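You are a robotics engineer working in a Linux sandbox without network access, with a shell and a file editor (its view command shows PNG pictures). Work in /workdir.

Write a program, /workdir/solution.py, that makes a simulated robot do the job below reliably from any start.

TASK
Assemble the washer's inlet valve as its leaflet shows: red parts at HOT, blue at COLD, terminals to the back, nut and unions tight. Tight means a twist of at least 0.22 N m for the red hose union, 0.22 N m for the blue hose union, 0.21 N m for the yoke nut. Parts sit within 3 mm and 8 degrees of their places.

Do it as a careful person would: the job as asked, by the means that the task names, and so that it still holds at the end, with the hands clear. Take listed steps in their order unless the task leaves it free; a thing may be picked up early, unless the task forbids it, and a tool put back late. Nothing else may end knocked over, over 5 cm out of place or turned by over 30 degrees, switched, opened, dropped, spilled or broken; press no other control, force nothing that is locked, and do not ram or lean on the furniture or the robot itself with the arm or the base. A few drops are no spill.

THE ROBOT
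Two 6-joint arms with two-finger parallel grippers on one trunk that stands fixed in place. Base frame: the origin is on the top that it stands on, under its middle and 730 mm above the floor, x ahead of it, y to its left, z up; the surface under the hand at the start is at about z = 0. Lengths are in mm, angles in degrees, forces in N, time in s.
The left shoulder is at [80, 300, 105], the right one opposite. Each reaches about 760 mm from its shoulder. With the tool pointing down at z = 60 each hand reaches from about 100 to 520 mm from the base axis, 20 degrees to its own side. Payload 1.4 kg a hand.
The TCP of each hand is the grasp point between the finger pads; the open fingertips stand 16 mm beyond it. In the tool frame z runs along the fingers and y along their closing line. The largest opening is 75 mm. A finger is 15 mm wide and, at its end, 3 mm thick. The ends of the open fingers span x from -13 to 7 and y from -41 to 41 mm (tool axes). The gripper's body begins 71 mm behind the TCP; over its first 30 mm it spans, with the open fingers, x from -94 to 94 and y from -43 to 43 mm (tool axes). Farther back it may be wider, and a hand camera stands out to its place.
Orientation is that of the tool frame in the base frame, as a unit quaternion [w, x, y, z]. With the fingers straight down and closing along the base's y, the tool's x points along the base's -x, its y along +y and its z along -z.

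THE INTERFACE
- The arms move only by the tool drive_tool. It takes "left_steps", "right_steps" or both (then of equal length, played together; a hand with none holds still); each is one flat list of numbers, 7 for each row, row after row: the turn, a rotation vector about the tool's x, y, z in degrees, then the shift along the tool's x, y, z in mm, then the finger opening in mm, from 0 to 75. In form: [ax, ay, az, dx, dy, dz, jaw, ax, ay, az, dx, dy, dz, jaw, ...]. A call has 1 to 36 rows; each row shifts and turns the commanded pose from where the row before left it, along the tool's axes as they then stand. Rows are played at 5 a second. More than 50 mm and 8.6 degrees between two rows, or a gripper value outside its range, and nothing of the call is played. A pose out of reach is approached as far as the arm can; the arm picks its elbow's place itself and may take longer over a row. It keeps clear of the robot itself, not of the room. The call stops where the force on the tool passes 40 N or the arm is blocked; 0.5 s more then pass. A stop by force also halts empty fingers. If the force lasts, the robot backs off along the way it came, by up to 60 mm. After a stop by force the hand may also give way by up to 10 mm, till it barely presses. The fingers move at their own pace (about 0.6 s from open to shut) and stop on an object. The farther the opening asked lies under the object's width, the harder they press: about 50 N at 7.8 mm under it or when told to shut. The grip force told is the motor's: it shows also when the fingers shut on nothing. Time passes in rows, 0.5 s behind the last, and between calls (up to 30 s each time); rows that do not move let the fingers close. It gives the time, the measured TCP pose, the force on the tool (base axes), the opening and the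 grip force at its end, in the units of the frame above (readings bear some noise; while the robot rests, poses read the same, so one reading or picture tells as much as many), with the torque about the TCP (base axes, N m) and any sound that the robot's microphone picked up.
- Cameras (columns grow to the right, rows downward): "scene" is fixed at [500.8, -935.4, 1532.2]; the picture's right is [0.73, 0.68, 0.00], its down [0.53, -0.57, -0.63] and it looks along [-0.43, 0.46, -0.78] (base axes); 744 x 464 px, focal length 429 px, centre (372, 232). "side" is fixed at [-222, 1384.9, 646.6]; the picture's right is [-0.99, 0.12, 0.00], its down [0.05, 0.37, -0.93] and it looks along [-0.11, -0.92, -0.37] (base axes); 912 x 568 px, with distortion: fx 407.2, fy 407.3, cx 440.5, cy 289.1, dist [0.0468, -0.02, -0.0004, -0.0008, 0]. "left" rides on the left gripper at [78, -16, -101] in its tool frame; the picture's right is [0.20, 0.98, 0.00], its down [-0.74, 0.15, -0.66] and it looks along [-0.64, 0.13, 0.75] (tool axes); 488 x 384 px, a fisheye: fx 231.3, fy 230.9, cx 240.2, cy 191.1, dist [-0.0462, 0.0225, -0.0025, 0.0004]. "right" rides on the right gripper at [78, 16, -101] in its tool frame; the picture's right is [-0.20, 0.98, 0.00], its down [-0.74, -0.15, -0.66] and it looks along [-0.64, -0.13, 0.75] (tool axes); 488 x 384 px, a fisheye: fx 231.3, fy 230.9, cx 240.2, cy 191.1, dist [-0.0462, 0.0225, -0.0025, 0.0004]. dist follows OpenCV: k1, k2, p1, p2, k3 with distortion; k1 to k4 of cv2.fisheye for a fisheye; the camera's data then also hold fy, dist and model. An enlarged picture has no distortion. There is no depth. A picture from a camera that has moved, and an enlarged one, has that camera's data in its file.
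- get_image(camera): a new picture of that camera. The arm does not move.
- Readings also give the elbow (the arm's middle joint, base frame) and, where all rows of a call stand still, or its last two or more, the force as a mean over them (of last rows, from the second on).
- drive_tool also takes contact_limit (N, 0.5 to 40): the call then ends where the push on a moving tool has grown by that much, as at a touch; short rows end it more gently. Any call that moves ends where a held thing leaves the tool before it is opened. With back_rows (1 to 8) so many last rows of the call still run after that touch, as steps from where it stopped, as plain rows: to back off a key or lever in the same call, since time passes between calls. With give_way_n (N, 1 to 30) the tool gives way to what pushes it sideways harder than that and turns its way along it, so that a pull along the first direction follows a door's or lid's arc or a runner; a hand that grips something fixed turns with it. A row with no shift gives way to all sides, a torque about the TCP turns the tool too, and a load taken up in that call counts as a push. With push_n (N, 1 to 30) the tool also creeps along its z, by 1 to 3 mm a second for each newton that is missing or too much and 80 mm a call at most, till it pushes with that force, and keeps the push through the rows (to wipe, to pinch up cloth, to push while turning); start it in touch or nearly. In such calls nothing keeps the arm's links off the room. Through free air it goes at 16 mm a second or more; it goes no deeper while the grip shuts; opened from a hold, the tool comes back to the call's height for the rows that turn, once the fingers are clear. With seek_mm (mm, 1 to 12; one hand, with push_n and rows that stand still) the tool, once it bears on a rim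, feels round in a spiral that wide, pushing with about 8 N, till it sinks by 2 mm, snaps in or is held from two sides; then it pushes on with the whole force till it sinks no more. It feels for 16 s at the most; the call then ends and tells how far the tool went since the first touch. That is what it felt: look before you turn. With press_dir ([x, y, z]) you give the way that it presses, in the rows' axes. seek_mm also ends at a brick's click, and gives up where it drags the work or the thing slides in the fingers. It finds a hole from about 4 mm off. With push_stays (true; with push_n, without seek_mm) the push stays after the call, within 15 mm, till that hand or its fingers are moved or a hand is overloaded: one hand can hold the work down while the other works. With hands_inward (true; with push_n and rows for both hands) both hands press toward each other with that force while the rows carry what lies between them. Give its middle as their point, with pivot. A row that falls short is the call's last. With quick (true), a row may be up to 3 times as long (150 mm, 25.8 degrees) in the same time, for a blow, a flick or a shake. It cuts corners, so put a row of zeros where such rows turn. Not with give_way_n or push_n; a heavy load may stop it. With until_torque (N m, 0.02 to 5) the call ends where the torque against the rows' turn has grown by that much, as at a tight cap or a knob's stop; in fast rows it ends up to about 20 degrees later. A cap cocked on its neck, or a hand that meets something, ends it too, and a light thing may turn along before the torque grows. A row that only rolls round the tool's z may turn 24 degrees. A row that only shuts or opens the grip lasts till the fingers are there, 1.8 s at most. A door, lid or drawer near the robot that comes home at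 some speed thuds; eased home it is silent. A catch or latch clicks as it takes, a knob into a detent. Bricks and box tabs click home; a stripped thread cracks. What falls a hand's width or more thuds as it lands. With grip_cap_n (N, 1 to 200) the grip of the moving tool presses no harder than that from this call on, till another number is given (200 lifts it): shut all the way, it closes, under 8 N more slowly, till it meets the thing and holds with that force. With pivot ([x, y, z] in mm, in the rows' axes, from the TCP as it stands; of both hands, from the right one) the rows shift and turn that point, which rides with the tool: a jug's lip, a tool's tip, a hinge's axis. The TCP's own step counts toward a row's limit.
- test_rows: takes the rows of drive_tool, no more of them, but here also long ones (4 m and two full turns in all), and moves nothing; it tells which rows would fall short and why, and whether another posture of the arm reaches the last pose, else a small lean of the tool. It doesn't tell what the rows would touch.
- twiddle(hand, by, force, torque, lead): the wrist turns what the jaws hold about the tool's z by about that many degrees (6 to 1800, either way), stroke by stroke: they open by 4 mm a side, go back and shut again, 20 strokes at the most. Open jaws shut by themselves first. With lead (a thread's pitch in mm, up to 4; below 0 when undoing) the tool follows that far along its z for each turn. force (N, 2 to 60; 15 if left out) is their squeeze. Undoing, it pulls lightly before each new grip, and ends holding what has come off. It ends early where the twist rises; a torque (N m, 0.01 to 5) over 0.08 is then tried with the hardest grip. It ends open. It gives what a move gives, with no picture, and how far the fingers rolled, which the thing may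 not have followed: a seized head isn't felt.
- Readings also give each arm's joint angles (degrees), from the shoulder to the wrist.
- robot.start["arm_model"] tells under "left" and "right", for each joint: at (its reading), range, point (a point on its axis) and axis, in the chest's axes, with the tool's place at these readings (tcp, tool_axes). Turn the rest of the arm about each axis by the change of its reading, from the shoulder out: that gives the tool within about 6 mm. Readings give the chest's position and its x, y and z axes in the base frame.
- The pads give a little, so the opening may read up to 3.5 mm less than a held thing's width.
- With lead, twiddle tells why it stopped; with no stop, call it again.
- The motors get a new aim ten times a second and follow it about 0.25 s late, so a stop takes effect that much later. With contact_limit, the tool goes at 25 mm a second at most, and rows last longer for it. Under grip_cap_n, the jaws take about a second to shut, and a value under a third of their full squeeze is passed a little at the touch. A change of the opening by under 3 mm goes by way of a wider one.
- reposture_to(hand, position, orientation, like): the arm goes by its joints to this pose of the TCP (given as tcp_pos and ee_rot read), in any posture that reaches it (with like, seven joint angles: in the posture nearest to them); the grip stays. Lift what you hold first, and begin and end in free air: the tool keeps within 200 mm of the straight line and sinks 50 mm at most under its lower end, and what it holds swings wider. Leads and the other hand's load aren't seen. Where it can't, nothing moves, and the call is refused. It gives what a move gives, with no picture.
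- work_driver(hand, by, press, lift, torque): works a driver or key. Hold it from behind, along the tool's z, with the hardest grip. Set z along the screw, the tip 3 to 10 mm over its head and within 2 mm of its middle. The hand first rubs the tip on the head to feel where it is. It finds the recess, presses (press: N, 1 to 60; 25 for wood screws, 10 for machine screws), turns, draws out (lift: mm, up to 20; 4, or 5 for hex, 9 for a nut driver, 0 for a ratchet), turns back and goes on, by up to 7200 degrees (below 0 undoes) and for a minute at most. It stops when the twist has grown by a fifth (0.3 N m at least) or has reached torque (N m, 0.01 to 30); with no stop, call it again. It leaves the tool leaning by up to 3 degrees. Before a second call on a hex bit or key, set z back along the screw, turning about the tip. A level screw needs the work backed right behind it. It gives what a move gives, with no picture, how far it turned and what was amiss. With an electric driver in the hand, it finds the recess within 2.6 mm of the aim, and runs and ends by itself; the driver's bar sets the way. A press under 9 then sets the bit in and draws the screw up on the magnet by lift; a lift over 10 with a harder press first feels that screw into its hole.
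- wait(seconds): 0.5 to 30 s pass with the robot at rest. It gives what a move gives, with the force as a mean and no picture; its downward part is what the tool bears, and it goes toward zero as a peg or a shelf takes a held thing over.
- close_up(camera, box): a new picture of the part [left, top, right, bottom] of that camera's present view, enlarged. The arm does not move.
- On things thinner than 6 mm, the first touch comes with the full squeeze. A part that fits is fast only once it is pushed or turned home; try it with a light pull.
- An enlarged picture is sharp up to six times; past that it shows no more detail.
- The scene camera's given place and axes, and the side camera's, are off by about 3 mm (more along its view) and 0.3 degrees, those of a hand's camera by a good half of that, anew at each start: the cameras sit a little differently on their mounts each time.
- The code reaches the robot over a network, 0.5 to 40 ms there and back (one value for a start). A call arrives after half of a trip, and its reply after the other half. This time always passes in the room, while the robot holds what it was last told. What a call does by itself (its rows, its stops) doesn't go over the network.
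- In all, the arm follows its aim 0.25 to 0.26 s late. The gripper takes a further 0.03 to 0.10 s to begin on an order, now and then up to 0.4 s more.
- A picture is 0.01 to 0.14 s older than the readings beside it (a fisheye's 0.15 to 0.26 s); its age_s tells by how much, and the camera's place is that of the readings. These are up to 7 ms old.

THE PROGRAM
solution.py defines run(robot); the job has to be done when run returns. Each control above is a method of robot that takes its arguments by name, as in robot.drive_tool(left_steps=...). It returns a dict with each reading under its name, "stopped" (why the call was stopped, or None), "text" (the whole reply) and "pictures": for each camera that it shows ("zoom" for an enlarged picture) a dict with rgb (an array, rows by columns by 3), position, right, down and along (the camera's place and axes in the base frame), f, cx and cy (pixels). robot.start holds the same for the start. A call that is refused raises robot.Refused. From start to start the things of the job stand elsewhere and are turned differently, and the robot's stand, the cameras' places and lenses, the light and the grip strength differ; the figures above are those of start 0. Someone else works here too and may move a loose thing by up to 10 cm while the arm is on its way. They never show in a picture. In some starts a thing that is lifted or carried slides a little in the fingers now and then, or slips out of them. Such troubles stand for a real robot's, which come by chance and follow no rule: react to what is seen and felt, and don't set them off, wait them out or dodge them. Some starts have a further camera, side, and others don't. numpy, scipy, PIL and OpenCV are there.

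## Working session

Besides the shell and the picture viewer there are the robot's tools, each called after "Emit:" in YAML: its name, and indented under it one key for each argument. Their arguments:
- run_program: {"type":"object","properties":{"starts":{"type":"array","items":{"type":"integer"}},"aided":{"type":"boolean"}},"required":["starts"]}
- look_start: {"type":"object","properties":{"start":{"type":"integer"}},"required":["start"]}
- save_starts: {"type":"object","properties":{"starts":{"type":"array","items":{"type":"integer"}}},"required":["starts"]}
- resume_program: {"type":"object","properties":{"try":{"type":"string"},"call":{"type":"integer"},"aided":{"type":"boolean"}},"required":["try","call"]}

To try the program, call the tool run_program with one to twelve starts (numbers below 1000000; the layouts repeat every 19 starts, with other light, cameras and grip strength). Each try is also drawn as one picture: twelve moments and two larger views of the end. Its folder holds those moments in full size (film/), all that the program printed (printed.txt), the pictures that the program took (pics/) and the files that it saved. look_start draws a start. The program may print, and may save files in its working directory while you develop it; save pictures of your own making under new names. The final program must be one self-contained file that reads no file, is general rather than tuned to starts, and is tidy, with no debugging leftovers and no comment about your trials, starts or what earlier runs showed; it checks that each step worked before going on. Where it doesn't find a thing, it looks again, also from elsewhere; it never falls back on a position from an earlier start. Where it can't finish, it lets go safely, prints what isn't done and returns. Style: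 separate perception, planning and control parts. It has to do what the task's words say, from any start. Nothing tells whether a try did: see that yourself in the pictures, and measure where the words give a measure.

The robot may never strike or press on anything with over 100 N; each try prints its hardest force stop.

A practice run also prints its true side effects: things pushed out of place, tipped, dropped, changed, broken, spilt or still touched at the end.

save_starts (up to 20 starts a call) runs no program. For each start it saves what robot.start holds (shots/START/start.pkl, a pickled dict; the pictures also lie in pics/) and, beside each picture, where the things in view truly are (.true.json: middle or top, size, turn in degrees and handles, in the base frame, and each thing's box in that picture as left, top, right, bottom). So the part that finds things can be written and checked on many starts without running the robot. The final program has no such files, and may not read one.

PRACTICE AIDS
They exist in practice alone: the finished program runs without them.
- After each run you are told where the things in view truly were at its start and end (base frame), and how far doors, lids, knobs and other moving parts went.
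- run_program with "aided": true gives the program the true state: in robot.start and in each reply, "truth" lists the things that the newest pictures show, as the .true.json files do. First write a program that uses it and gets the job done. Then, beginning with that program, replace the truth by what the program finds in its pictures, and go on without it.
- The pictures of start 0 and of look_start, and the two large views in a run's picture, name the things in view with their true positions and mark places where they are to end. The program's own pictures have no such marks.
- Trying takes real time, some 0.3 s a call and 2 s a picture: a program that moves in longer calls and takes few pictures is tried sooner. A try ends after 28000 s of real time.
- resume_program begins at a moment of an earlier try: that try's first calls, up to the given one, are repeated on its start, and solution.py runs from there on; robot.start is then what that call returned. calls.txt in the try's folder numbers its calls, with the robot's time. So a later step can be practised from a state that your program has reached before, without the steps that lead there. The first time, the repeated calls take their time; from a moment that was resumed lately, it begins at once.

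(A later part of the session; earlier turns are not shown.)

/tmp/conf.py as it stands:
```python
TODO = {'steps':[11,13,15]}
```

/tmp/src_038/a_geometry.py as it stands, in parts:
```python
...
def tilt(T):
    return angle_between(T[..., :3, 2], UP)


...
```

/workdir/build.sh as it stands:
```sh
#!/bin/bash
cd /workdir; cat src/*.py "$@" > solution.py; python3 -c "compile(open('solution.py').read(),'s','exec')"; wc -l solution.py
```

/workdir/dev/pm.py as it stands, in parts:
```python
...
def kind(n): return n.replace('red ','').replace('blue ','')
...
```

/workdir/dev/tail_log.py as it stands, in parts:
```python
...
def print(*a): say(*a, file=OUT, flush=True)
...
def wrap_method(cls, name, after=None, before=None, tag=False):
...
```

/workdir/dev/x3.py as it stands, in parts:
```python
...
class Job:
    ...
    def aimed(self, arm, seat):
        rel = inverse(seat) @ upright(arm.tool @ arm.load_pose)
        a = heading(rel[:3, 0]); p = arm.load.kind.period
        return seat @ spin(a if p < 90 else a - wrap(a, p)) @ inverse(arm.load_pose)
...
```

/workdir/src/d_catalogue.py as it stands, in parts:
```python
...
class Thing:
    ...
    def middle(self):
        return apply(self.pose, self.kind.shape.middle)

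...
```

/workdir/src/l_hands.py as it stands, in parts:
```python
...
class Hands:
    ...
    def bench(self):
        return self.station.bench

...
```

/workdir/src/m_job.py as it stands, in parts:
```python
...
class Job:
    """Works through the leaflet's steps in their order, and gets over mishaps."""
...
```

```bash
cd /workdir; cat dev/pics.py; cat runs/044_start395/pics/$(ls runs/044_start395/pics | grep json | sed -n 100p); echo; ls dev; cat dev/tail_log.py dev/x6.py mk.sh; sed -n '/class Lens/,/class EdgeSearch/p' src/e_pictures.py
```

```text
# pics.py run a:b[:step] [-c cols] [-s size]: the program's own pictures, with call number and time
import sys,cv2,numpy as np,os
A=sys.argv[1:];opt=lambda f,d:int(A[A.index(f)+1]) if f in A else d
run='/workdir/runs/'+A[0];calls=[l.split() for l in open(run+'/calls.txt')];z=[c for c in calls if c[3]=='close_up']
names=sorted([f for f in os.listdir(run+'/pics') if f.endswith('zoom.png')],key=lambda f:int(f.split('_')[0]))
if len(A)==1: print(len(z),len(names),names[:3],z[-1]);sys.exit()
ids=[i for a in A[1].split(',') for i in (range(*map(int,a.split(':'))) if ':' in a else [int(a)])];s=opt('-s',200);c=opt('-c',8);ims=[]
for i in ids:
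    im=cv2.resize(cv2.imread(run+'/pics/'+names[i]),(s,s),interpolation=cv2.INTER_AREA);cv2.putText(im,f'{i} c{z[i][0]} {z[i][1]}',(2,12),0,0.42,(0,255,255),1);ims.append(im)
ims+=[0*ims[0]]*(-len(ims)%c)
if os.path.exists('/tmp/m.png'): os.remove('/tmp/m.png')
cv2.imwrite('/tmp/m.png',np.vstack([np.hstack(ims[i:i+c]) for i in range(0,len(ims),c)]))
{"position": [365.9, 177.4, 326.4], "right": [0.8357, -0.1991, 0.5118], "down": [-0.5374, -0.4886, 0.6874], "along": [0.1133, -0.8494, -0.5153], "f": 351.4, "cx": 401.1, "cy": 507.9, "age_s": 0.206}
base0.py
bundle.py
coils.py
data.py
det.py
ed.py
eng.py
feas.py
kin0.py
kin1.py
lib.py
lint.py
m1.py
mont.py
p1.py
parts0.py
pics.py
pm.py
refine.py
scores.py
show.py
sim.py
t1.py
t2.py
t3.py
t4.py
t5.py
t6.py
t7.py
t8.py
tail_log.py
tries.py
twist.py
u1.py
u2.py
u3.py
u4.py
util0.py
v1.py
v2.py
v3.py
v4.py
w1.py
w10.py
w11.py
w12.py
w13.py
w14.py
w15.py
w16.py
w17.py
w18.py
w19.py
w2.py
w20.py
w21.py
w22.py
w23.py
w24.py
w25.py
w26.py
w27.py
w28.py
w29.py
w3.py
w30.py
w31.py
w32.py
w33.py
w34.py
w35.py
w36.py
w4.py
w5.py
w6.py
w7.py
w8.py
w9.py
x1.py
x10.py
x11.py
x2.py
x3.py
x4.py
x5.py
x6.py
x7.py
x8.py
x9.py


# ---- development only ----
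import pickle, resource, time, traceback
np.set_printoptions(precision=2, suppress=True, linewidth=170)
LOG, NCALL, CALLS, STACK, T0 = [], [0], [], ['-'], time.time()
say, OUT = print, open('out.txt', 'w')
def print(*a): say(*a, file=OUT, flush=True)
class Spy:
    def __init__(s, robot):
        s.robot, s.start, s.Refused, s.base, s.t = robot, robot.start, robot.Refused, 0, 0
        s.truth = robot.start.get('truth', []); SPY.append(s)
    def __getattr__(s, name):
        def call(**kw):
            NCALL[0] += 1
            s.last = r = getattr(s.robot, name)(**kw)
            if name == 'close_up': ZOOMS[0] += 1
            if 't' in r: s.t = r['t']
            if 'pictures' in r and r['pictures']: s.truth = r.get('truth', [])
            if r.get('stopped'): print('      [%d] stopped:' % (s.base + NCALL[0]), 'touch' if 'as much as was asked' in r['stopped'] else r['stopped'][:110])
            lines = [l for l in r.get('text', '').split('\n') if not l.startswith(('left_', 'right_', 't:', 'chest')) and 'joints allow' not in l and 'stops so far' not in l and l != r.get('stopped')]
            if lines and name not in ('get_image', 'close_up'): print('      [%d]' % (s.base + NCALL[0]), name, ' | '.join(lines)[:300])
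            return r
        return call
SPY, STATION, ZOOMS = [], [], [0]
def info(arm): return f"F {arm.read('contact_force')} M {arm.read('ft_torque')} w {arm.opening} ff {arm.read('finger_force')}"
def wrap_method(cls, name, after=None, before=None, tag=False):
    method = getattr(cls, name)
    def wrapped(self, *a, **k):
        if tag: STACK.append(name)
        try:
            state = before(self, *a, **k) if before else None
            r = method(self, *a, **k)
            if after: after(self, r, state, *a, **k)
            return r
        finally:
            if tag: STACK.pop()
    setattr(cls, name, wrapped)
def _picture(arm, v, _, *a):
    data = dict(list(arm.robot.last['pictures'].values())[0])
    del data['rgb']
    b = STATION[0].bench; o = STATION[0].other(arm)
    LOG.append(dict(zoom=ZOOMS[0] - 1, tag=STACK[-1], data=data, side=arm.side, q=arm.q, opening=arm.opening, mount=arm.mount, tool=arm.tool, call=NCALL[0], t=arm.robot.t,
                    other=(o.q, o.tool, o.opening), valve=b and b.valve, board=b and b.board, leaflet=b and b.leaflet[1], truth=arm.robot.last.get('truth'), args=a, fits=[],
                    things=b and [(t.kind.name, t.pose, t.step and STEPS.index(t.step)) for t in b.things]))
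    v.index = len(LOG) - 1; LOG[-1]['aimed'] = (inverse(arm.tool @ arm.mount) @ v.camera)[:3, 2], np.arctan(v.lens.centre[0] / v.lens.f[0])
wrap_method(Arm, 'close_up', _picture)
wrap_method(Station, '__init__', lambda s, *a: STATION.append(s))
def _line(arm, r, _, goal, *a, **k):
    if STACK[-1] in ('insert', 'set_down', 'screw') or k.get('contact_limit'): print('     line', STACK[-1], difference(arm.tool, goal), info(arm))
wrap_method(Arm, 'line', _line)
wrap_method(Arm, 'squeeze', lambda arm, *a: print('     shut', info(arm)))
wrap_method(Arm, 'swivel', lambda arm, r, T, axis, deg, **k: print('     swivel', round(deg, 1), '->', round(difference(arm.tool, T)[5], 1), 'twist', round(arm.twist_about(axis), 2), info(arm), arm.load and difference(arm.load.pose, axis)[:3]), lambda arm, *a, **k: arm.tool)
_best_fit = best_fit
def best_fit(shape, guess, views, *a):
    f = _best_fit(shape, guess, views, *a)
    name = ([k.name for k in KINDS if k.shape is shape] + ['valve'])[0]
    idx = [getattr(v, 'index', -1) for v in views]
    print('    fit', STACK[-1], name, idx, round(f.score, 2), difference(f.pose, guess))
    for v in views:
        if hasattr(v, 'index'): LOG[v.index]['fits'].append((name, f.pose, v.camera, f.score, idx))
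    return f
_recognise = recognise
def recognise(view, point, kinds, bench, known, hints=None, leeway=10):
    t = time.time(); f = _recognise(view, point, kinds, bench, known, hints, leeway); r = f and (f.kind, f.pose); e = LOG[view.index]; e['found'] = r and (r[0].name, r[1]); e['kinds'] = [k.name for k in kinds]; e['hints'] = hints and hints.pose
    if r: e['fits'].append((r[0].name, r[1], view.camera, f.trust, [view.index]))
    print('    recognise', view.index, point.round(), r and (r[0].name, r[1][:3, 3].round(1), round(tilt(r[1])), round(float(e['fits'][-1][3]), 2)), f'{time.time() - t:.1f}s')
    return f
def _anch(self, arm, part, width, f=Scout.anchored_view):
    c, V = arm.correction, self.bench.valve; v = f(self, arm, part, width)
    print('    anchor', arm.name, v.index, difference(arm.correction @ inverse(c) @ V, V), 'VALVE MOVED %s' % difference(self.bench.valve, V) if V is not self.bench.valve else '')
    return v
Scout.anchored_view = _anch
for _n in ('get_bearings', 'survey', 'examine', 'confirm', 'find_again'): wrap_method(Scout, _n, tag=True)
for _n in ('install', 'check_base', 'recover'): wrap_method(Job, _n, tag=True)
for _n in ('pick', 'check_load', 'set_down', 'insert', 'withdraw', 'screw'): wrap_method(Hands, _n, tag=True)
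def clock(): return f'call {NCALL[0]} t {SPY[0].t} real {time.time() - T0:.0f} cpu {time.process_time():.0f} pics {len(LOG)} MB {resource.getrusage(0).ru_maxrss // 1000}'
def dump(**more):
    pickle.dump(dict(log=LOG, **more), open('log.pkl', 'wb'))
def true_state(*names):
    V = STATION[0].bench.valve
    print('    TRUE', [(t['name'], t['centre'], t['yaw'], t['tilt'], t['foot_top_z']) for t in SPY[0].truth if t['name'] in names and norm(np.array(t['centre']) - V[:3, 3]) < 100])
def _head(job, step): print('==', step.name, clock()); dump()
def _foot(job, r, _, step): print('   seated at', difference(job.bench.fitted(step).pose, job.bench.seat(step))); true_state(step.kind.name, 'valve body')
wrap_method(Job, 'install', _foot, _head)
wrap_method(Job, 'plan', lambda job, tr, _, part, *a: print('   plan', tr.arm.name, 'final' if tr.final else 'staging', 'at', part.pose[:3, 3].round(), 'tilt', round(tilt(part.pose)), 'lean', round(180 - tilt(tr.grip)), 'stroke', tr.stroke, tr.arm.readings_for(part.pose @ tr.grip).round(), tr.arm.readings_for(tr.goal @ tr.grip).round()))
wrap_method(Arm, 'press', lambda arm, r, T, f, **k: print('     press', k or '', difference(arm.tool, T)[:3], info(arm)), lambda arm, f, **k: arm.tool)
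wrap_method(Hands, 'gauge', lambda h, r, _, arm, step: print('    gauge', round(r, 1), difference(arm.load.pose, h.bench.way_in(step, r))[:2], round(tilt(arm.load.pose), 1)))
wrap_method(Arm, 'wriggle', lambda arm, r, T, *a: print('     wriggle', a[0], difference(arm.tool, T)[:3], info(arm)), lambda arm, *a: arm.tool)
wrap_method(Scout, 'survey', lambda s, *a: print('   survey done; missing', [k.name for k in s.bench.missing().elements()], len(s.bench.things), clock()))
_find_leaflet = find_leaflet
def find_leaflet(views, guess):
    f = _find_leaflet(views, guess); print('   leaflet', len(views), f and (round(f.score, 2), difference(f.pose, guess)), clock()); return f
def _probe(hands, r, _, part, step, tr):
    arm = tr.arm; STACK.append('probe')
    for k in range(TODO.get('probe', 0)):
        arm.swivel(hands.bench.seat(step), -2.5, rest=2, **arm.pushing(8))
        if arm.twist_about(hands.bench.seat(step)) > 1.3: break
    STACK.pop()
wrap_method(Hands, 'screw', _probe)
wrap_method(Job, 'skew', lambda job, r, _, arm, coil: (print('   skew', coil.kind.name, round(r, 1), clock()), true_state(coil.kind.name)))
def _disturb(job, step):
    if not TODO.pop('skew', 0): return
    arm = job.scout.look_at_seat(step)
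    coil = job.bench.fitted(step.clamps[int(SPY[0].t * 10) % 2]); job.skew(arm, coil)
    tr = plan_squaring(job.station.arms, job.bench, coil); job.come_over(coil, tr)
    job.hands.turn_back(coil, tr._replace(goal=tr.goal @ spin([12, -12, 7, -18][int(SPY[0].t * 10) % 4]))); job.hands.withdraw(coil.step, tr); coil.pose = tr.goal
wrap_method(Job, 'square_up', None, _disturb, tag=True)
wrap_method(Station, 'reach', lambda s, r, _, arm, tool, *a: r or print('   NO ROUTE', arm.name, arm.q.round(), arm.readings_for(tool).round(), clock()))
_run = run
def run(robot):
    if 'steps' in TODO: Bench.next_step = lambda self: next((STEPS[i] for i in TODO['steps'] if not self.fitted(STEPS[i])), None)
    try: _run(Spy(robot))
    except Exception: print(traceback.format_exc())
    print('end', clock()); dump()
#!/bin/bash
# mk.sh TAIL 'todo' [snapshot file]
cd /workdir; python3 - "$@" <<'P' > /tmp/conf.py
import sys,base64,zlib,pickle
print('TODO =',sys.argv[2])
if len(sys.argv)>3:
    b=open(sys.argv[3],'rb').read();print('SNAP =',repr(base64.b64encode(zlib.compress(b))));print('call',pickle.loads(b)['call'],file=sys.stderr)
P
./build.sh dev/tail_log.py $1 /tmp/conf.py
class Lens:
    """Projects between a camera's own frame and its pixels."""

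    def __init__(self, f, centre, k=None):
        self.f, self.centre, self.k, self.fisheye = np.array(f), np.array(centre), k, k is not None

    @classmethod
    def of(cls, picture):
        f, centre = [picture['f'], picture.get('fy', picture['f'])], np.array([picture['cx'], picture['cy']])
        return cls(f, centre - 0.5, picture['dist']) if picture.get('model') == 'fisheye' else cls(f, centre - 0.2)

    def _bent(self, theta):
        return theta * np.polyval(np.r_[self.k[::-1], 1.0], theta ** 2)

    def project(self, points):
        xy, z = points[..., :2], points[..., 2:]
        if not self.fisheye:
            return self.centre + self.f * xy / np.maximum(z, 1e-3)
        return self.centre + self.f * unit(xy) * self._bent(np.arctan2(norm(xy)[..., None], z))

    def rays(self, pixels):
        xy = (np.asarray(pixels, float) - self.centre) / self.f
        if not self.fisheye:
            return unit(np.concatenate([xy, np.ones_like(xy[..., :1])], -1))
        theta = r = norm(xy)[..., None]
        for _ in range(8):
            theta = theta + r - self._bent(theta)
        return np.concatenate([unit(xy) * np.sin(theta), np.cos(theta)], -1)


def lab_colours(rgb):
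    return cv2.cvtColor(rgb.astype(np.float32) / 255, cv2.COLOR_RGB2Lab)


def colour_gradients(lab, blur):
    """The x and y gradients of lightness and of the two colour channels."""
    smooth = np.dstack([cv2.GaussianBlur(lab[..., 0], (0, 0), blur),
                        cv2.GaussianBlur(lab[..., 1:], (0, 0), max(blur, 1.2))])
    return [cv2.Sobel(smooth, cv2.CV_32F, dx, 1 - dx, scale=0.125) for dx in (1, 0)]


def clarity(gradient):
    """How clear an edge is, from 0 to 1."""
    return gradient ** 2 / (gradient ** 2 + 1)


class View:
    """A picture, where its camera stood, and the (shape, pose) pairs that may block its sight."""

    def __init__(self, rgb, lens, camera, blockers, valid):
        self.rgb, self.lens, self.camera, self.blockers = rgb, lens, camera, blockers
        self.valid = cv2.erode(np.uint8(valid), np.ones((5, 5)), borderValue=0)
        self._gradients = {}

    @classmethod
    def whole(cls, picture, camera, blockers):
        """The view of a fisheye picture; its corners are dark."""
        lens, (rows, columns) = Lens.of(picture), np.indices(picture['rgb'].shape[:2])
        return cls(picture['rgb'], lens, camera, blockers, np.hypot(columns - lens.centre[0], rows - lens.centre[1]) < 236)

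    @classmethod
    def enlarged(cls, picture, camera, blockers, axis, half_angle):
        """The view of an enlarged picture, as if the camera had been turned to look along an axis."""
        R, f = swing(UP, axis), 0.97 * picture['f'] / axis[2] ** 1.5
        size = int(2 * f * np.tan(half_angle))
        lens = Lens([f, f], [size / 2, size / 2])
        pixels = np.float32([[0, 0], [size, 0], [size, size], [0, size]]) / 2 + size / 4
        warp = cv2.getPerspectiveTransform(np.float32(Lens.of(picture).project(lens.rays(pixels) @ R.T)), pixels)
        rgb = cv2.warpPerspective(picture['rgb'], warp, (size, size), flags=cv2.INTER_CUBIC, borderMode=cv2.BORDER_REPLICATE)
        valid = cv2.warpPerspective(np.ones(picture['rgb'].shape[:2], np.uint8), warp, (size, size))
        return cls(rgb, lens, camera @ pose(R=R), blockers, valid)

    @property
    def eye(self):
        return self.camera[:3, 3]

    def behind(self, blockers):
        view = copy(self)
        view.blockers = self.blockers + blockers
        return view

    def project(self, points):
        return self.lens.project(apply(inverse(self.camera), points))

    def rays(self, pixels):
        return rotate(self.camera, self.lens.rays(pixels))

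    def on_level(self, pixels, z):
        rays = self.rays(pixels)
        return self.eye + rays * (z - self.eye[2]) / np.minimum(rays[..., 2:], -1e-3)

    def scale(self, point):
        """Pixels per mm at a point."""
        return self.lens.f[0] / norm(point - self.eye)

    def shows(self, points):
        pixels = np.clip(np.round(self.project(points)), 0, np.array(self.valid.shape[::-1]) - 1).astype(int)
        seen = (self.valid[pixels[:, 1], pixels[:, 0]] > 0) & ((points - self.eye) @ self.camera[:3, 2] > 10)
        for shape, T in self.blockers:
            back = inverse(T)
            seen[seen] = ~shape.hides(apply(back, self.eye), apply(back, points[seen]))
        return seen

    def outline(self, shape, T, spacing):
        """The visible edges of a shape: points, their pixels, normals there, and lengths in pixels."""
        points, tangents, lengths = shape.edges(apply(inverse(T), self.eye), spacing)
        points, tangents = apply(T, points), rotate(T, tangents)
        seen = self.shows(points)
        pixels = self.project(points[seen])
        along = (self.project(points[seen] + 0.01 * tangents[seen]) - pixels) / 0.01
        return points[seen], pixels, unit(along) @ [[0, 1], [-1, 0]], norm(along) * lengths[seen]

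    def edges_across(self, pixels, normals, reach):
        """Along each normal: where edges lie, and how clear each is, from 0 to 1."""
        blur = 0.7 if reach < 5 else 1.2
        if blur not in self._gradients:
            self._gradients[blur] = colour_gradients(lab_colours(self.rgb), blur)
        step = np.clip(reach / 10, 0.25, 1.0)
        offsets = np.arange(-2 * reach, 2 * reach + step, step)
        x, y = np.float32(pixels.T[..., None] + offsets * normals.T[..., None])
        gx, gy = (cv2.remap(g, x, y, cv2.INTER_CUBIC) for g in self._gradients[blur])
        nx, ny = np.float32(normals.T[..., None, None])
        across = norm(gx * nx + gy * ny) * cv2.remap(self.valid, x, y, cv2.INTER_NEAREST)
        strength = np.maximum(across - norm(gy * nx - gx * ny), 0)[:, 1:-1]
        before, here, after = across[:, :-2], across[:, 1:-1], across[:, 2:]
        peak = (here > before) & (here >= after)
        places = offsets[1:-1] + peak * step * (before - after) / np.minimum(2 * (before + after - 2 * here), -1e-6)
        return places, peak * clarity(strength)


class EdgeSearch:
```

```bash
cd /workdir; cat > dev/aimed.py <<'E'
# aimed.py run x y z [maxwidth]: indices of the program's pictures that are aimed at a point
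import sys,json,os,numpy as np
from PIL import Image
run='/workdir/runs/'+sys.argv[1];p=np.array(list(map(float,sys.argv[2:5])));mw=float(sys.argv[5]) if len(sys.argv)>5 else 200
names=sorted([f for f in os.listdir(run+'/pics') if f.endswith('zoom.png')],key=lambda f:int(f.split('_')[0]))
out=[]
for i,n in enumerate(names):
    j=json.load(open(run+'/pics/'+n[:-4]+'.json'));w,h=Image.open(run+'/pics/'+n).size
    d=p-j['position'];c=np.array([d@j['right'],d@j['down'],d@j['along']])
    if c[2]<=0: continue
    u=np.array([j['cx'],j['cy']])+j['f']*c[:2]/c[2];width=w/j['f']*c[2]
    if np.abs(u/[w,h]-0.5).max()<0.3 and width<mw: out.append(i)
print(','.join(map(str,out)))
E
ids=$(python3 dev/aimed.py 044_start395 204 126 14); echo $ids; python3 dev/pics.py 044_start395 $(echo $ids | cut -d, -f1-40) -c 8 -s 220
```

```text
1229,2223
```

View /tmp/m.png

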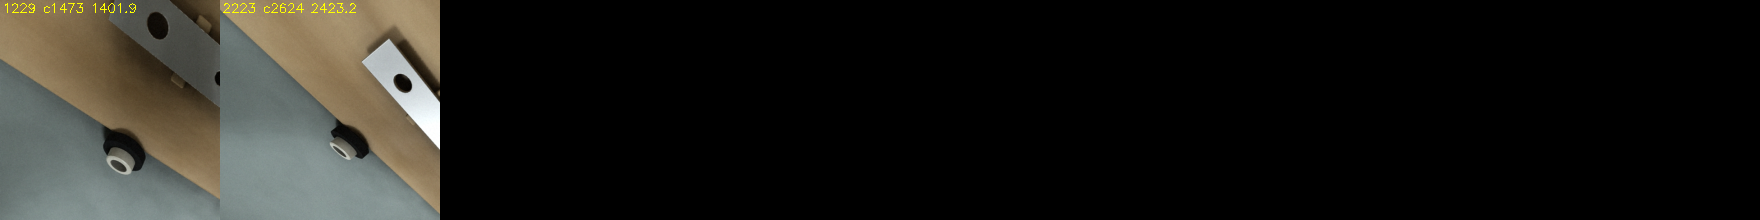

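```bash
cd /workdir; sed -i 's/if np.abs(u\/\[w,h\]-0.5).max()<0.3 and width<mw/if np.abs(u\/[w,h]-0.5).max()*width<float(os.environ.get("R",50)) and width<mw/' dev/aimed.py; ids=$(R=60 python3 dev/aimed.py 044_start395 204 126 14 220); echo $ids; python3 dev/pics.py 044_start395 $(echo $ids | cut -d, -f1-48) -c 8 -s 220
```

```text
501,518,882,1229,1770,2223
```

View /tmp/m.png

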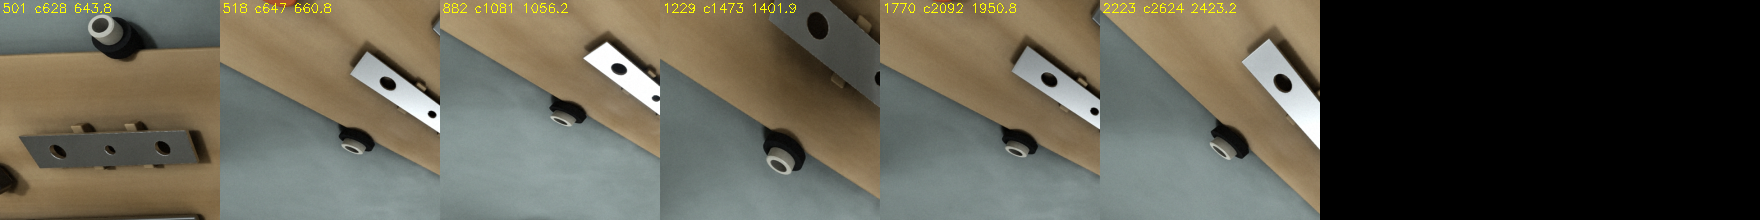

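```bash
cd /workdir; python3 dev/pics.py 044_start395 16:88 -c 12 -s 165
```

```text
(no output)
```

View /tmp/m.png

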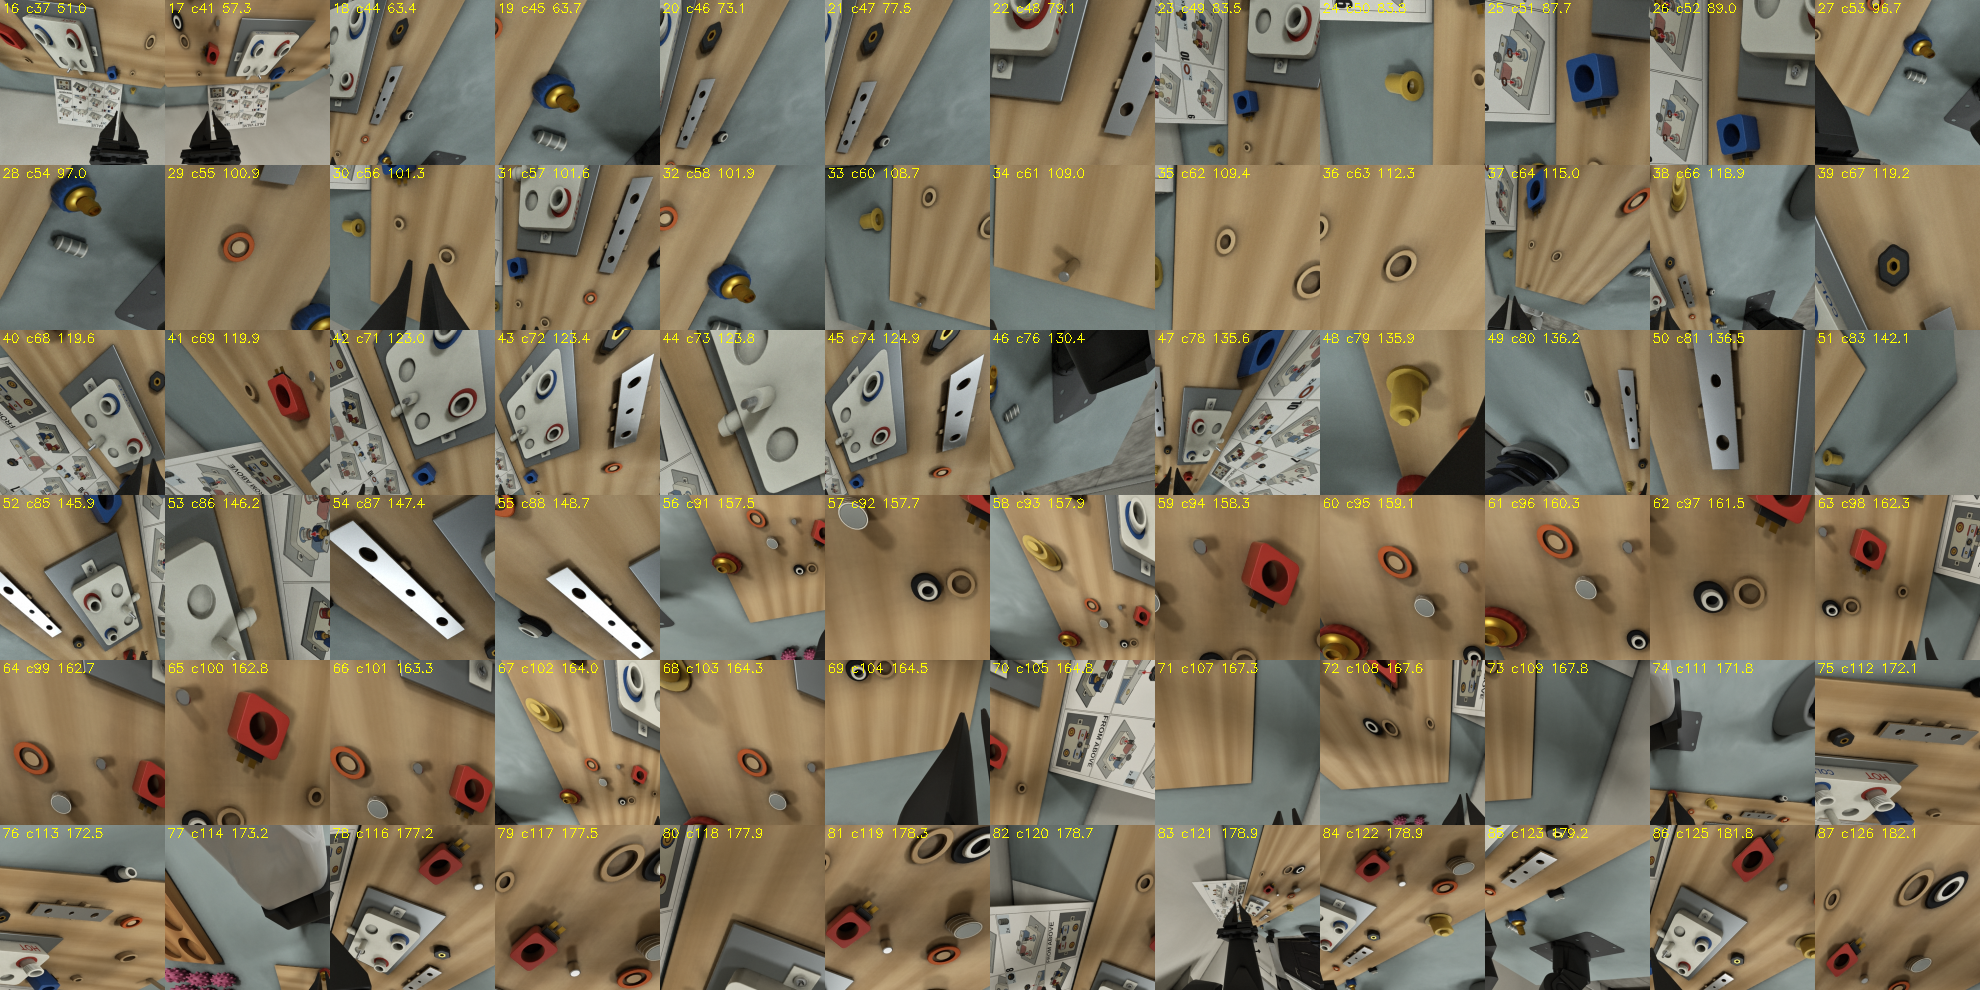

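```bash
cd /workdir; cat dev/x6.py; cat > dev/x12.py <<'E'


Job.MOST_MISHAPS = TODO.get('mishaps', 0)
_unexplained = unexplained
def unexplained(view, point, bench):
    r = _unexplained(view, point, bench); print('    unexplained', view.index, r.round().astype(int).tolist()); return r
wrap_method(Scout, 'survey', lambda s, *a: print('   things', [(t.kind.name, t.middle.round().astype(int).tolist(), round(tilt(t.pose)), round(float(t.trust), 2)) for t in s.bench.things]))
E
./mk.sh dev/x12.py "{'steps':[0,1]}"; cat src/h_planning.py | sed -n '/def search_points/,/^def [a-z_]*(.*/p' | head -40; sed -n '/def sees/,/^    def /p;/def close_up/,/^    def /p' src/j_arm.py
```

```text
def true_state(*names):
    V = STATION[0].bench.valve
    print('    TRUE', [(t['name'], t['centre'], t['yaw'], t['tilt'], t['foot_top_z']) for t in SPY[0].truth if t['name'] in names and norm(np.array(t['centre']) - V[:3, 3]) < 100])
def _head(job, step): print('==', step.name, clock()); dump()
def _foot(job, r, _, step): print('   seated at', difference(job.bench.fitted(step).pose, job.bench.seat(step))); true_state(step.kind.name, 'valve body')
wrap_method(Job, 'install', _foot, _head)
wrap_method(Job, 'plan', lambda job, tr, _, part, *a: print('   plan', tr.arm.name, 'final' if tr.final else 'staging', 'at', part.pose[:3, 3].round(), 'tilt', round(tilt(part.pose)), 'lean', round(180 - tilt(tr.grip)), 'stroke', tr.stroke, tr.arm.readings_for(part.pose @ tr.grip).round(), tr.arm.readings_for(tr.goal @ tr.grip).round()))
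wrap_method(Arm, 'press', lambda arm, r, T, f, **k: print('     press', k or '', difference(arm.tool, T)[:3], info(arm)), lambda arm, f, **k: arm.tool)
wrap_method(Hands, 'gauge', lambda h, r, _, arm, step: print('    gauge', round(r, 1), difference(arm.load.pose, h.bench.way_in(step, r))[:2], round(tilt(arm.load.pose), 1)))
wrap_method(Arm, 'wriggle', lambda arm, r, T, *a: print('     wriggle', a[0], difference(arm.tool, T)[:3], info(arm)), lambda arm, *a: arm.tool)
wrap_method(Scout, 'survey', lambda s, *a: print('   survey done; missing', [k.name for k in s.bench.missing().elements()], len(s.bench.things), clock()))
_find_leaflet = find_leaflet
def find_leaflet(views, guess):
    f = _find_leaflet(views, guess); print('   leaflet', len(views), f and (round(f.score, 2), difference(f.pose, guess)), clock()); return f
def _probe(hands, r, _, part, step, tr):
    arm = tr.arm; STACK.append('probe')
    for k in range(TODO.get('probe', 0)):
        arm.swivel(hands.bench.seat(step), -2.5, rest=2, **arm.pushing(8))
        if arm.twist_about(hands.bench.seat(step)) > 1.3: break
    STACK.pop()
wrap_method(Hands, 'screw', _probe)
wrap_method(Job, 'skew', lambda job, r, _, arm, coil: (print('   skew', coil.kind.name, round(r, 1), clock()), true_state(coil.kind.name)))
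def _disturb(job, step):
    if not TODO.pop('skew', 0): return
    arm = job.scout.look_at_seat(step)
    coil = job.bench.fitted(step.clamps[int(SPY[0].t * 10) % 2]); job.skew(arm, coil)
    tr = plan_squaring(job.station.arms, job.bench, coil); job.come_over(coil, tr)
    job.hands.turn_back(coil, tr._replace(goal=tr.goal @ spin([12, -12, 7, -18][int(SPY[0].t * 10) % 4]))); job.hands.withdraw(coil.step, tr); coil.pose = tr.goal
wrap_method(Job, 'square_up', None, _disturb, tag=True)
wrap_method(Station, 'reach', lambda s, r, _, arm, tool, *a: r or print('   NO ROUTE', arm.name, arm.q.round(), arm.readings_for(tool).round(), clock()))
_run = run
def run(robot):
    if 'steps' in TODO: Bench.next_step = lambda self: next((STEPS[i] for i in TODO['steps'] if not self.fitted(STEPS[i])), None)
    try: _run(Spy(robot))
    except Exception: print(traceback.format_exc())
    print('end', clock()); dump()
2385 solution.py
def search_points(bench, margin):
    """Points on and round the board at which parts may lie within reach."""
    x, y = grid(np.arange(-205 - margin, 126 + margin, 20.0), np.arange(-380 - margin, 381 + margin, 20.0))
    points = apply(bench.board, np.c_[x, y, np.zeros(len(x))])
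    points[:, 2] = bench.ground.height(points) + 10.0
    reach = np.min([norm(points - arm_base(side)) for side in SIDES.values()], 0)
    return points[(points[:, 0] > 90) & (points[:, 2] < VALVE_TOP + 12) & (reach > 75) & (reach < 610)]


def in_plain_view(eyes, points):
    def sees(self, tools, points, opening):
        """For each tool pose, which points are well inside the picture and clear of the fingers."""
        view = View.whole(self.first_picture, self.mount, [(fingers(opening, margin=2), np.eye(4)), (PALM, np.eye(4))])
        view.valid = cv2.erode(view.valid, np.ones((25, 25)), borderValue=0)
        return view.shows(apply(inverse(tools), points).reshape(-1, 3)).reshape(len(tools), -1)

    def close_up(self, point, width):
    def close_up(self, point, width):
        """An enlarged view that spans about this many mm around a point. A box too near the rim isn't enlarged."""
        camera = self.tool @ self.mount
        local = apply(inverse(camera), point)
        half = np.clip(self.lens.f[0] * np.arctan(width / 2 / norm(local)), 41, 150)
        aside = self.lens.project(local) - self.lens.centre
        middle = self.lens.centre + unit(aside) * min(norm(aside), 265 - 1.2 * half)
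        middle = np.clip(middle, half, np.array(self.first_picture['rgb'].shape[1::-1]) - half)
        for _ in range(6):
            reply = self.robot.close_up(camera=self.name, box=[int(v) for v in (*(middle - half), *(middle + half))])
            if reply['pictures']['zoom']['f'] > 0.65 * self.lens.f[0]:
                break
            middle, half = middle + 0.1 * (self.lens.centre - middle), 0.95 * half
        return View.enlarged(reply['pictures']['zoom'], camera, self.hand(), self.lens.rays(middle), 1.22 * half / self.lens.f[0])

    def play(self, path, **options):
```

Emit:
run_program:
  starts: [395]
  aided: true

```text
start 395: the program crashed; ended at 0 s after 0 calls; force stops 0; side effects: none; picture: runs/045_start395/film.png
truly, at the start (base frame, mm): diaphragm middle [204.0, 126.0, 14.0], turned -97.0 degrees; plunger middle [460.0, 434.0, 26.0], turned 77.0 degrees; plunger guide middle [591.0, 304.0, 13.0], turned -81.0 degrees; red coil middle [406.0, -179.0, 29.0], turned 161.0 degrees; strainer middle [176.0, 324.0, 8.0], turned -90.0 degrees; hose washer middle [289.0, 210.0, 22.0], turned -90.0 degrees; diaphragm middle [352.0, -265.0, 20.0], turned -79.0 degrees; plunger middle [349.0, -162.0, 26.0], turned -98.0 degrees; plunger guide middle [241.0, -110.0, 35.0], turned -25.0 degrees; blue coil middle [480.0, 181.0, 29.0], turned 17.0 degrees; strainer middle [306.0, -205.0, 28.0], turned 101.0 degrees; hose washer middle [289.0, -170.0, 22.0], turned -90.0 degrees; coil yoke middle [279.0, 95.0, 22.0], turned -90.0 degrees; red hose union middle [225.0, -253.0, 35.0], turned 45.0 degrees; blue hose union middle [195.0, 262.0, 28.0], turned -163.0 degrees; yoke nut middle [300.0, -17.0, 21.0], turned -81.0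 degrees
truly, at the end (base frame, mm): diaphragm middle [204.0, 126.0, 14.0], turned -97.0 degrees; plunger middle [460.0, 434.0, 26.0], turned 77.0 degrees; plunger guide middle [591.0, 304.0, 13.0], turned -81.0 degrees; red coil middle [406.0, -179.0, 29.0], turned 161.0 degrees; strainer middle [176.0, 324.0, 8.0], turned -90.0 degrees; hose washer middle [289.0, 210.0, 22.0], turned -90.0 degrees; diaphragm middle [352.0, -265.0, 20.0], turned -79.0 degrees; plunger middle [349.0, -162.0, 26.0], turned -98.0 degrees; plunger guide middle [241.0, -110.0, 35.0], turned -25.0 degrees; blue coil middle [480.0, 181.0, 29.0], turned 17.0 degrees; strainer middle [306.0, -205.0, 28.0], turned 101.0 degrees; hose washer middle [289.0, -170.0, 22.0], turned -90.0 degrees; coil yoke middle [279.0, 95.0, 22.0], turned -90.0 degrees; red hose union middle [225.0, -253.0, 35.0], turned 45.0 degrees; blue hose union middle [195.0, 262.0, 28.0], turned -163.0 degrees; yoke nut middle [300.0, -17.0, 21.0], turned -81.0 degrees
Traceback (most recent call last):
  File "solution.py", line 2380, in <module>
    Job.MOST_MISHAPS = TODO.get('mishaps', 0)
                       ^^^^
NameError: name 'TODO' is not defined
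```

```bash
cd /workdir; sed -i "s/^Job.MOST_MISHAPS = .*/Job.MOST_MISHAPS = 0/" dev/x12.py; cat dev/x6.py dev/x12.py > dev/x13.py; ./mk.sh dev/x13.py "{'steps':[0,1]}"
```

```text
2421 solution.py
```

Emit:
run_program:
  starts: [395]
  aided: true

```text
start 395: the program ran to its end; ended at 232 s after 165 calls; force stops 0; side effects: none; picture: runs/046_start395/film.png
truly, at the start (base frame, mm): diaphragm middle [204.0, 126.0, 14.0], turned -97.0 degrees; plunger middle [460.0, 434.0, 26.0], turned 77.0 degrees; plunger guide middle [591.0, 304.0, 13.0], turned -81.0 degrees; red coil middle [406.0, -179.0, 29.0], turned 161.0 degrees; strainer middle [176.0, 324.0, 8.0], turned -90.0 degrees; hose washer middle [289.0, 210.0, 22.0], turned -90.0 degrees; diaphragm middle [352.0, -265.0, 20.0], turned -79.0 degrees; plunger middle [349.0, -162.0, 26.0], turned -98.0 degrees; plunger guide middle [241.0, -110.0, 35.0], turned -25.0 degrees; blue coil middle [480.0, 181.0, 29.0], turned 17.0 degrees; strainer middle [306.0, -205.0, 28.0], turned 101.0 degrees; hose washer middle [289.0, -170.0, 22.0], turned -90.0 degrees; coil yoke middle [279.0, 95.0, 22.0], turned -90.0 degrees; red hose union middle [225.0, -253.0, 35.0], turned 45.0 degrees; blue hose union middle [195.0, 262.0, 28.0], turned -163.0 degrees; yoke nut middle [300.0, -17.0, 21.0], turned -81.0 degrees
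truly, at the end (base frame, mm): diaphragm middle [449.0, 60.0, 48.0], turned -27.0 degrees; plunger middle [460.0, 434.0, 26.0], turned 77.0 degrees; plunger guide middle [591.0, 304.0, 13.0], turned -81.0 degrees; red coil middle [406.0, -179.0, 29.0], turned 161.0 degrees; strainer middle [176.0, 324.0, 8.0], turned -90.0 degrees; hose washer middle [289.0, 210.0, 22.0], turned -90.0 degrees; diaphragm middle [449.0, -19.0, 48.0], turned 101.0 degrees; plunger middle [349.0, -162.0, 26.0], turned -98.0 degrees; plunger guide middle [241.0, -110.0, 35.0], turned -25.0 degrees; blue coil middle [480.0, 181.0, 29.0], turned 17.0 degrees; strainer middle [306.0, -205.0, 28.0], turned 101.0 degrees; hose washer middle [289.0, -170.0, 22.0], turned -90.0 degrees; coil yoke middle [279.0, 95.0, 22.0], turned -90.0 degrees; red hose union middle [225.0, -253.0, 35.0], turned 45.0 degrees; blue hose union middle [195.0, 262.0, 28.0], turned -163.0 degrees; yoke nut middle [300.0, -17.0, 21.0], turned -81.0 degrees
```

```bash
cd /workdir; grep -n -E "unexplained|recognise|things|survey|==" runs/046_start395/out.txt | cut -c1-900; python3 dev/pics.py 044_start395 88:160 -c 12 -s 165
```

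```text
18:    unexplained 18 [[185, 260, 22], [187, 277, 22], [192, 138, 22], [194, 125, 22], [414, 115, 22], [272, 59, 22], [402, 114, 22], [272, 139, 22], [271, 99, 22], [282, 160, 22], [282, 41, 22], [261, 40, 22], [261, 159, 22], [360, 58, 22], [360, 80, 22], [212, 261, 22]]
19:    recognise 19 [185. 260.  22.] ('blue hose union', array([195. , 267.2,   7.4]), 26, 0.62) 7.9s
20:    recognise 20 [192. 138.  22.] ('diaphragm', array([200. , 133.7,   8.4]), 42, 0.67) 3.2s
21:    recognise 21 [272.  59.  22.] ('coil yoke', array([269.8, 103.3,  18.9]), 0, 0.87) 1.4s
22:    unexplained 22 [[413, 118, 22], [552, 313, 22], [550, 297, 22], [586, 312, 22], [570, 309, 22], [383, 75, 56], [378, 67, 56], [495, 205, 22], [489, 177, 22], [504, 174, 22], [448, 191, 22], [456, 203, 22], [425, 68, 56], [464, 61, 56], [434, 81, 56], [455, 164, 22], [436, 66, 56], [478, 144, 22], [357, 86, 22], [393, 91, 56]]
23:    recognise 23 [552. 313.  22.] ('plunger guide', array([557.2, 308.7,  14.2]), 98, 0.64) 3.1s
24:    recognise 24 [495. 205.  22.] ('blue coil', array([472.7, 183. ,   9.1]), 0, 0.86) 0.9s
25:    recognise 25 [478. 144.  22.] ('yoke nut', array([461.8, 132.6,  20.3]), 57, 0.32) 5.8s
26:    unexplained 26 [[187, 280, 22], [183, 262, 22], [169, 325, 22], [169, 275, 22], [54, 390, 22], [278, 229, 22]]
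27:    recognise 27 [169. 325.  22.] ('strainer', array([181.3, 331.5,  10.3]), 89, 0.62) 2.8s
28:    recognise 28 [278. 229.  22.] ('hose washer', array([279.3, 218.4,  19. ]), 0, 0.78) 0.3s
29:    unexplained 29 [[551, 313, 22], [550, 297, 22], [585, 311, 22], [462, 211, 22], [495, 206, 22], [483, 209, 22], [448, 192, 22]]
30:    unexplained 30 [[412, 118, 22], [269, 64, 22], [270, 141, 22], [269, 103, 22], [281, 163, 22], [494, 204, 22], [504, 174, 22], [487, 178, 22], [382, 68, 56], [449, 191, 22], [380, 75, 56], [281, 44, 22], [456, 204, 22], [436, 66, 56], [336, 142, 22], [463, 192, 22], [259, 162, 22], [434, 82, 56], [286, 83, 22], [254, 89, 22], [456, 164, 22], [477, 145, 22], [286, 128, 22], [356, 79, 22], [278, 229, 22], [254, 129, 22], [356, 60, 22], [212, 261, 22], [392, 92, 56]]
31:    recognise 31 [336. 142.  22.] None 1.6s
32:    unexplained 32 [[552, 320, 22], [555, 302, 22], [455, 437, 22], [443, 440, 22], [451, 451, 22], [588, 315, 22], [463, 283, 22], [599, 584, 22], [471, 288, 22], [704, 583, 22]]
33:    recognise 33 [455. 437.  22.] ('plunger', array([447.5, 443.9,  12. ]), 0, 0.56) 0.3s
34:    recognise 34 [463. 283.  22.] None 2.1s
35:    unexplained 35 [[324, 628, 22], [186, 335, 22], [177, 332, 22], [391, 595, 22], [331, 584, 22], [377, 658, 22], [196, 607, 22], [292, 694, 22], [298, 672, 22], [210, 611, 22], [207, 672, 22]]
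36:    unexplained 36 [[295, -10, 22], [184, 258, 22], [188, 281, 22], [176, 314, 22], [195, 119, 22], [166, 301, 22], [198, 134, 22], [421, 122, 22], [273, 142, 22], [273, 60, 22], [273, 101, 22], [284, 40, 22], [362, 64, 22], [362, 81, 22], [362, -10, 22], [263, 42, 22]]
37:    recognise 37 [295. -10.  22.] ('yoke nut', array([295. , -11.9,  12.5]), 0, 0.9) 0.3s
38:    recognise 38 [284.  40.  22.] None 3.2s
39:    unexplained 39 [[297, -11, 22], [416, -66, 22], [421, 121, 22], [363, -22, 22], [362, 64, 22], [362, 85, 22], [388, -23, 56], [436, 67, 56], [438, -17, 56], [436, -144, 22]]
40:    recognise 40 [ 436. -144.   22.] ('red coil', array([ 404.9, -166.2,   12.2]), 0, 0.57) 0.6s
41:    unexplained 41 [[415, 117, 22], [462, 209, 22], [504, 182, 22], [486, 186, 22], [479, 197, 22], [494, 212, 22], [463, 162, 22], [439, -16, 56], [487, 33, 22], [442, 63, 56], [385, 73, 56], [451, 32, 56]]
42:    unexplained 42 [[274, 142, 22], [272, 59, 22], [419, 119, 22], [272, 100, 22], [502, 182, 22], [285, 41, 22], [479, 196, 22], [283, 160, 22], [464, 208, 22], [263, 41, 22], [492, 210, 22], [464, 163, 22], [442, -15, 56], [491, 35, 22], [388, -19, 56], [302, 1, 22], [442, 63, 56], [299, 210, 22], [386, 73, 56], [453, 33, 56], [289, 81, 22], [288, 115, 22], [403, 82, 56]]
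43:    recognise 43 [491.  35.  22.] None 1.6s
44:    recognise 44 [299. 210.  22.] ('hose washer', array([282.2, 217.3,  11.9]), 0, 0.41) 0.8s
45:    unexplained 45 [[162, 325, 22], [263, 607, 22], [180, 336, 22], [271, 583, 22], [227, 724, 22], [139, 592, 22], [237, 637, 22], [229, 676, 22], [10, 594, 22], [136, 677, 22]]
46:    unexplained 46 [[567, 321, 22], [551, 323, 22], [590, 322, 22]]
47:    unexplained 47 [[560, 303, 22], [458, 158, 22], [550, 324, 22], [460, 181, 22], [490, 187, 22], [486, 166, 22], [474, 160, 22], [455, 200, 22], [589, 322, 22], [476, 213, 22], [500, 155, 22], [566, 320, 22], [476, 292, 22], [390, 314, 22], [500, 56, 22], [374, 308, 22]]
48:    recognise 48 [476. 292.  22.] None 0.6s
49:    recognise 49 [500.  56.  22.] None 1.9s
50:    unexplained 50 [[417, 115, 22], [289, -15, 22], [403, -205, 22], [277, 57, 22], [270, 61, 22], [253, -98, 22], [284, 41, 22], [345, -146, 22], [347, -177, 22], [232, -95, 22], [433, -143, 22], [263, 40, 22], [437, 69, 56], [497, 20, 22], [394, -143, 22], [438, -7, 56], [452, 33, 56], [501, 42, 22], [402, -4, 56], [301, -151, 22], [291, 85, 22], [290, 124, 22], [390, -23, 56], [387, 73, 56], [365, 90, 22], [386, 62, 56]]
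51:    recognise 51 [253. -98.  22.] ('plunger guide', array([ 237.7, -106.2,   12.2]), 0, 0.77) 0.2s
52:    recognise 52 [284.  41.  22.] None 1.4s
53:    recognise 53 [ 345. -146.   22.] ('plunger', array([ 346.5, -157.5,   11.7]), 0, 0.75) 0.2s
54:    recognise 54 [ 433. -143.   22.] None 0.6s
55:    recognise 55 [501.  42.  22.] None 1.7s
56:    recognise 56 [ 301. -151.   22.] ('hose washer', array([ 286.5, -166. ,   19.9]), 0, 0.85) 0.2s
57:    recognise 57 [291.  85.  22.] None 1.5s
58:    unexplained 58 [[291, -17, 22], [273, 99, 22], [271, 59, 22], [212, -256, 22], [199, 122, 22], [198, 140, 22], [233, -142, 22], [234, -94, 22], [284, 40, 22], [263, 39, 22], [253, -97, 22], [290, 84, 22], [311, -2, 22], [259, 84, 22], [216, 133, 22]]
59:    recognise 59 [ 212. -256.   22.] ('red hose union', array([ 223.5, -249.7,   12.4]), 0, 0.75) 0.3s
60:    unexplained 60 [[290, -14, 22], [417, 115, 22], [418, -181, 22], [277, 57, 22], [285, 42, 22], [453, 34, 56], [264, 41, 22], [400, -140, 22], [474, 159, 22], [439, 69, 56], [439, -7, 56], [383, 65, 56], [492, 22, 22], [404, -4, 56], [503, 43, 22], [485, -205, 22], [387, -162, 22], [291, 87, 22], [290, 126, 22], [384, -29, 56]]
61:    recognise 61 [503.  43.  22.] None 1.8s
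62:    recognise 62 [ 485. -205.   22.] None 0.6s
63:    recognise 63 [291.  87.  22.] None 1.3s
64:    unexplained 64 [[348, -263, 22], [221, -244, 22], [210, -261, 22], [391, -186, 22], [304, -196, 22], [411, -193, 22], [378, -253, 22]]
65:    recognise 65 [ 348. -263.   22.] ('diaphragm', array([ 350.4, -259.9,   13.1]), 0, 0.93) 0.2s
66:    recognise 66 [ 304. -196.   22.] ('strainer', array([ 302.1, -205.6,   15. ]), 11, 0.82) 1.3s
67:    recognise 67 [ 378. -253.   22.] None 1.4s
68:    unexplained 68 [[347, -262, 22], [354, -260, 22], [410, -159, 22], [409, -173, 22], [346, -157, 22], [435, -156, 22], [389, -177, 22], [411, -194, 22], [391, -185, 22], [423, -188, 22], [399, -147, 22], [380, -253, 22]]
69:    unexplained 69 [[347, -262, 22], [418, -62, 22], [231, -104, 22], [210, -261, 22], [222, -244, 22], [410, -173, 22], [411, -161, 22], [346, -158, 22], [252, -111, 22], [434, -157, 22], [390, -177, 22], [422, -188, 22], [302, -198, 22], [302, -167, 22]]
70:    unexplained 70 [[353, -261, 22], [379, -254, 22]]
71:   survey done; missing [] 17 call 106 t 144.0 real 175 cpu 68 pics 71 MB 284
72:   things [('blue hose union', [185, 267, 28], 26, 0.62), ('diaphragm', [195, 134, 14], 42, 0.67), ('coil yoke', [270, 103, 23], 0, 0.87), ('plunger guide', [580, 312, 11], 98, 0.64), ('blue coil', [470, 190, 26], 0, 0.86), ('yoke nut', [469, 133, 25], 57, 0.32), ('strainer', [166, 331, 11], 89, 0.62), ('hose washer', [279, 218, 21], 0, 0.78), ('plunger', [448, 444, 26], 0, 0.56), ('yoke nut', [295, -12, 21], 0, 0.9), ('red coil', [407, -159, 29], 0, 0.57), ('plunger guide', [238, -106, 35], 0, 0.77), ('plunger', [346, -157, 26], 0, 0.75), ('hose washer', [286, -166, 22], 0, 0.85), ('red hose union', [223, -250, 35], 0, 0.75), ('diaphragm', [350, -260, 21], 0, 0.93), ('strainer',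 [303, -203, 30], 11, 0.82)]
73:== diaphragm at HOT call 106 t 144.0 real 175 cpu 68 pics 71 MB 284
75:    recognise 71 [195. 134.  14.] ('diaphragm', array([200.8, 129.2,   9.6]), 42, 0.64) 0.2s
76:    unexplained 71 [[188, 128, 22], [272, 99, 22], [257, 158, 22], [239, 125, 22]]
77:    recognise 72 [239. 125.  22.] None 7.3s
102:== diaphragm at COLD call 134 t 187.5 real 219 cpu 80 pics 81 MB 284
104:    recognise 81 [ 350. -260.   21.] ('diaphragm', array([ 347.3, -260.4,   12.5]), 0, 0.9) 0.2s
105:    unexplained 81 [[350, -259, 22], [301, -211, 22], [311, -209, 22], [393, -197, 22], [320, -228, 22]]
```

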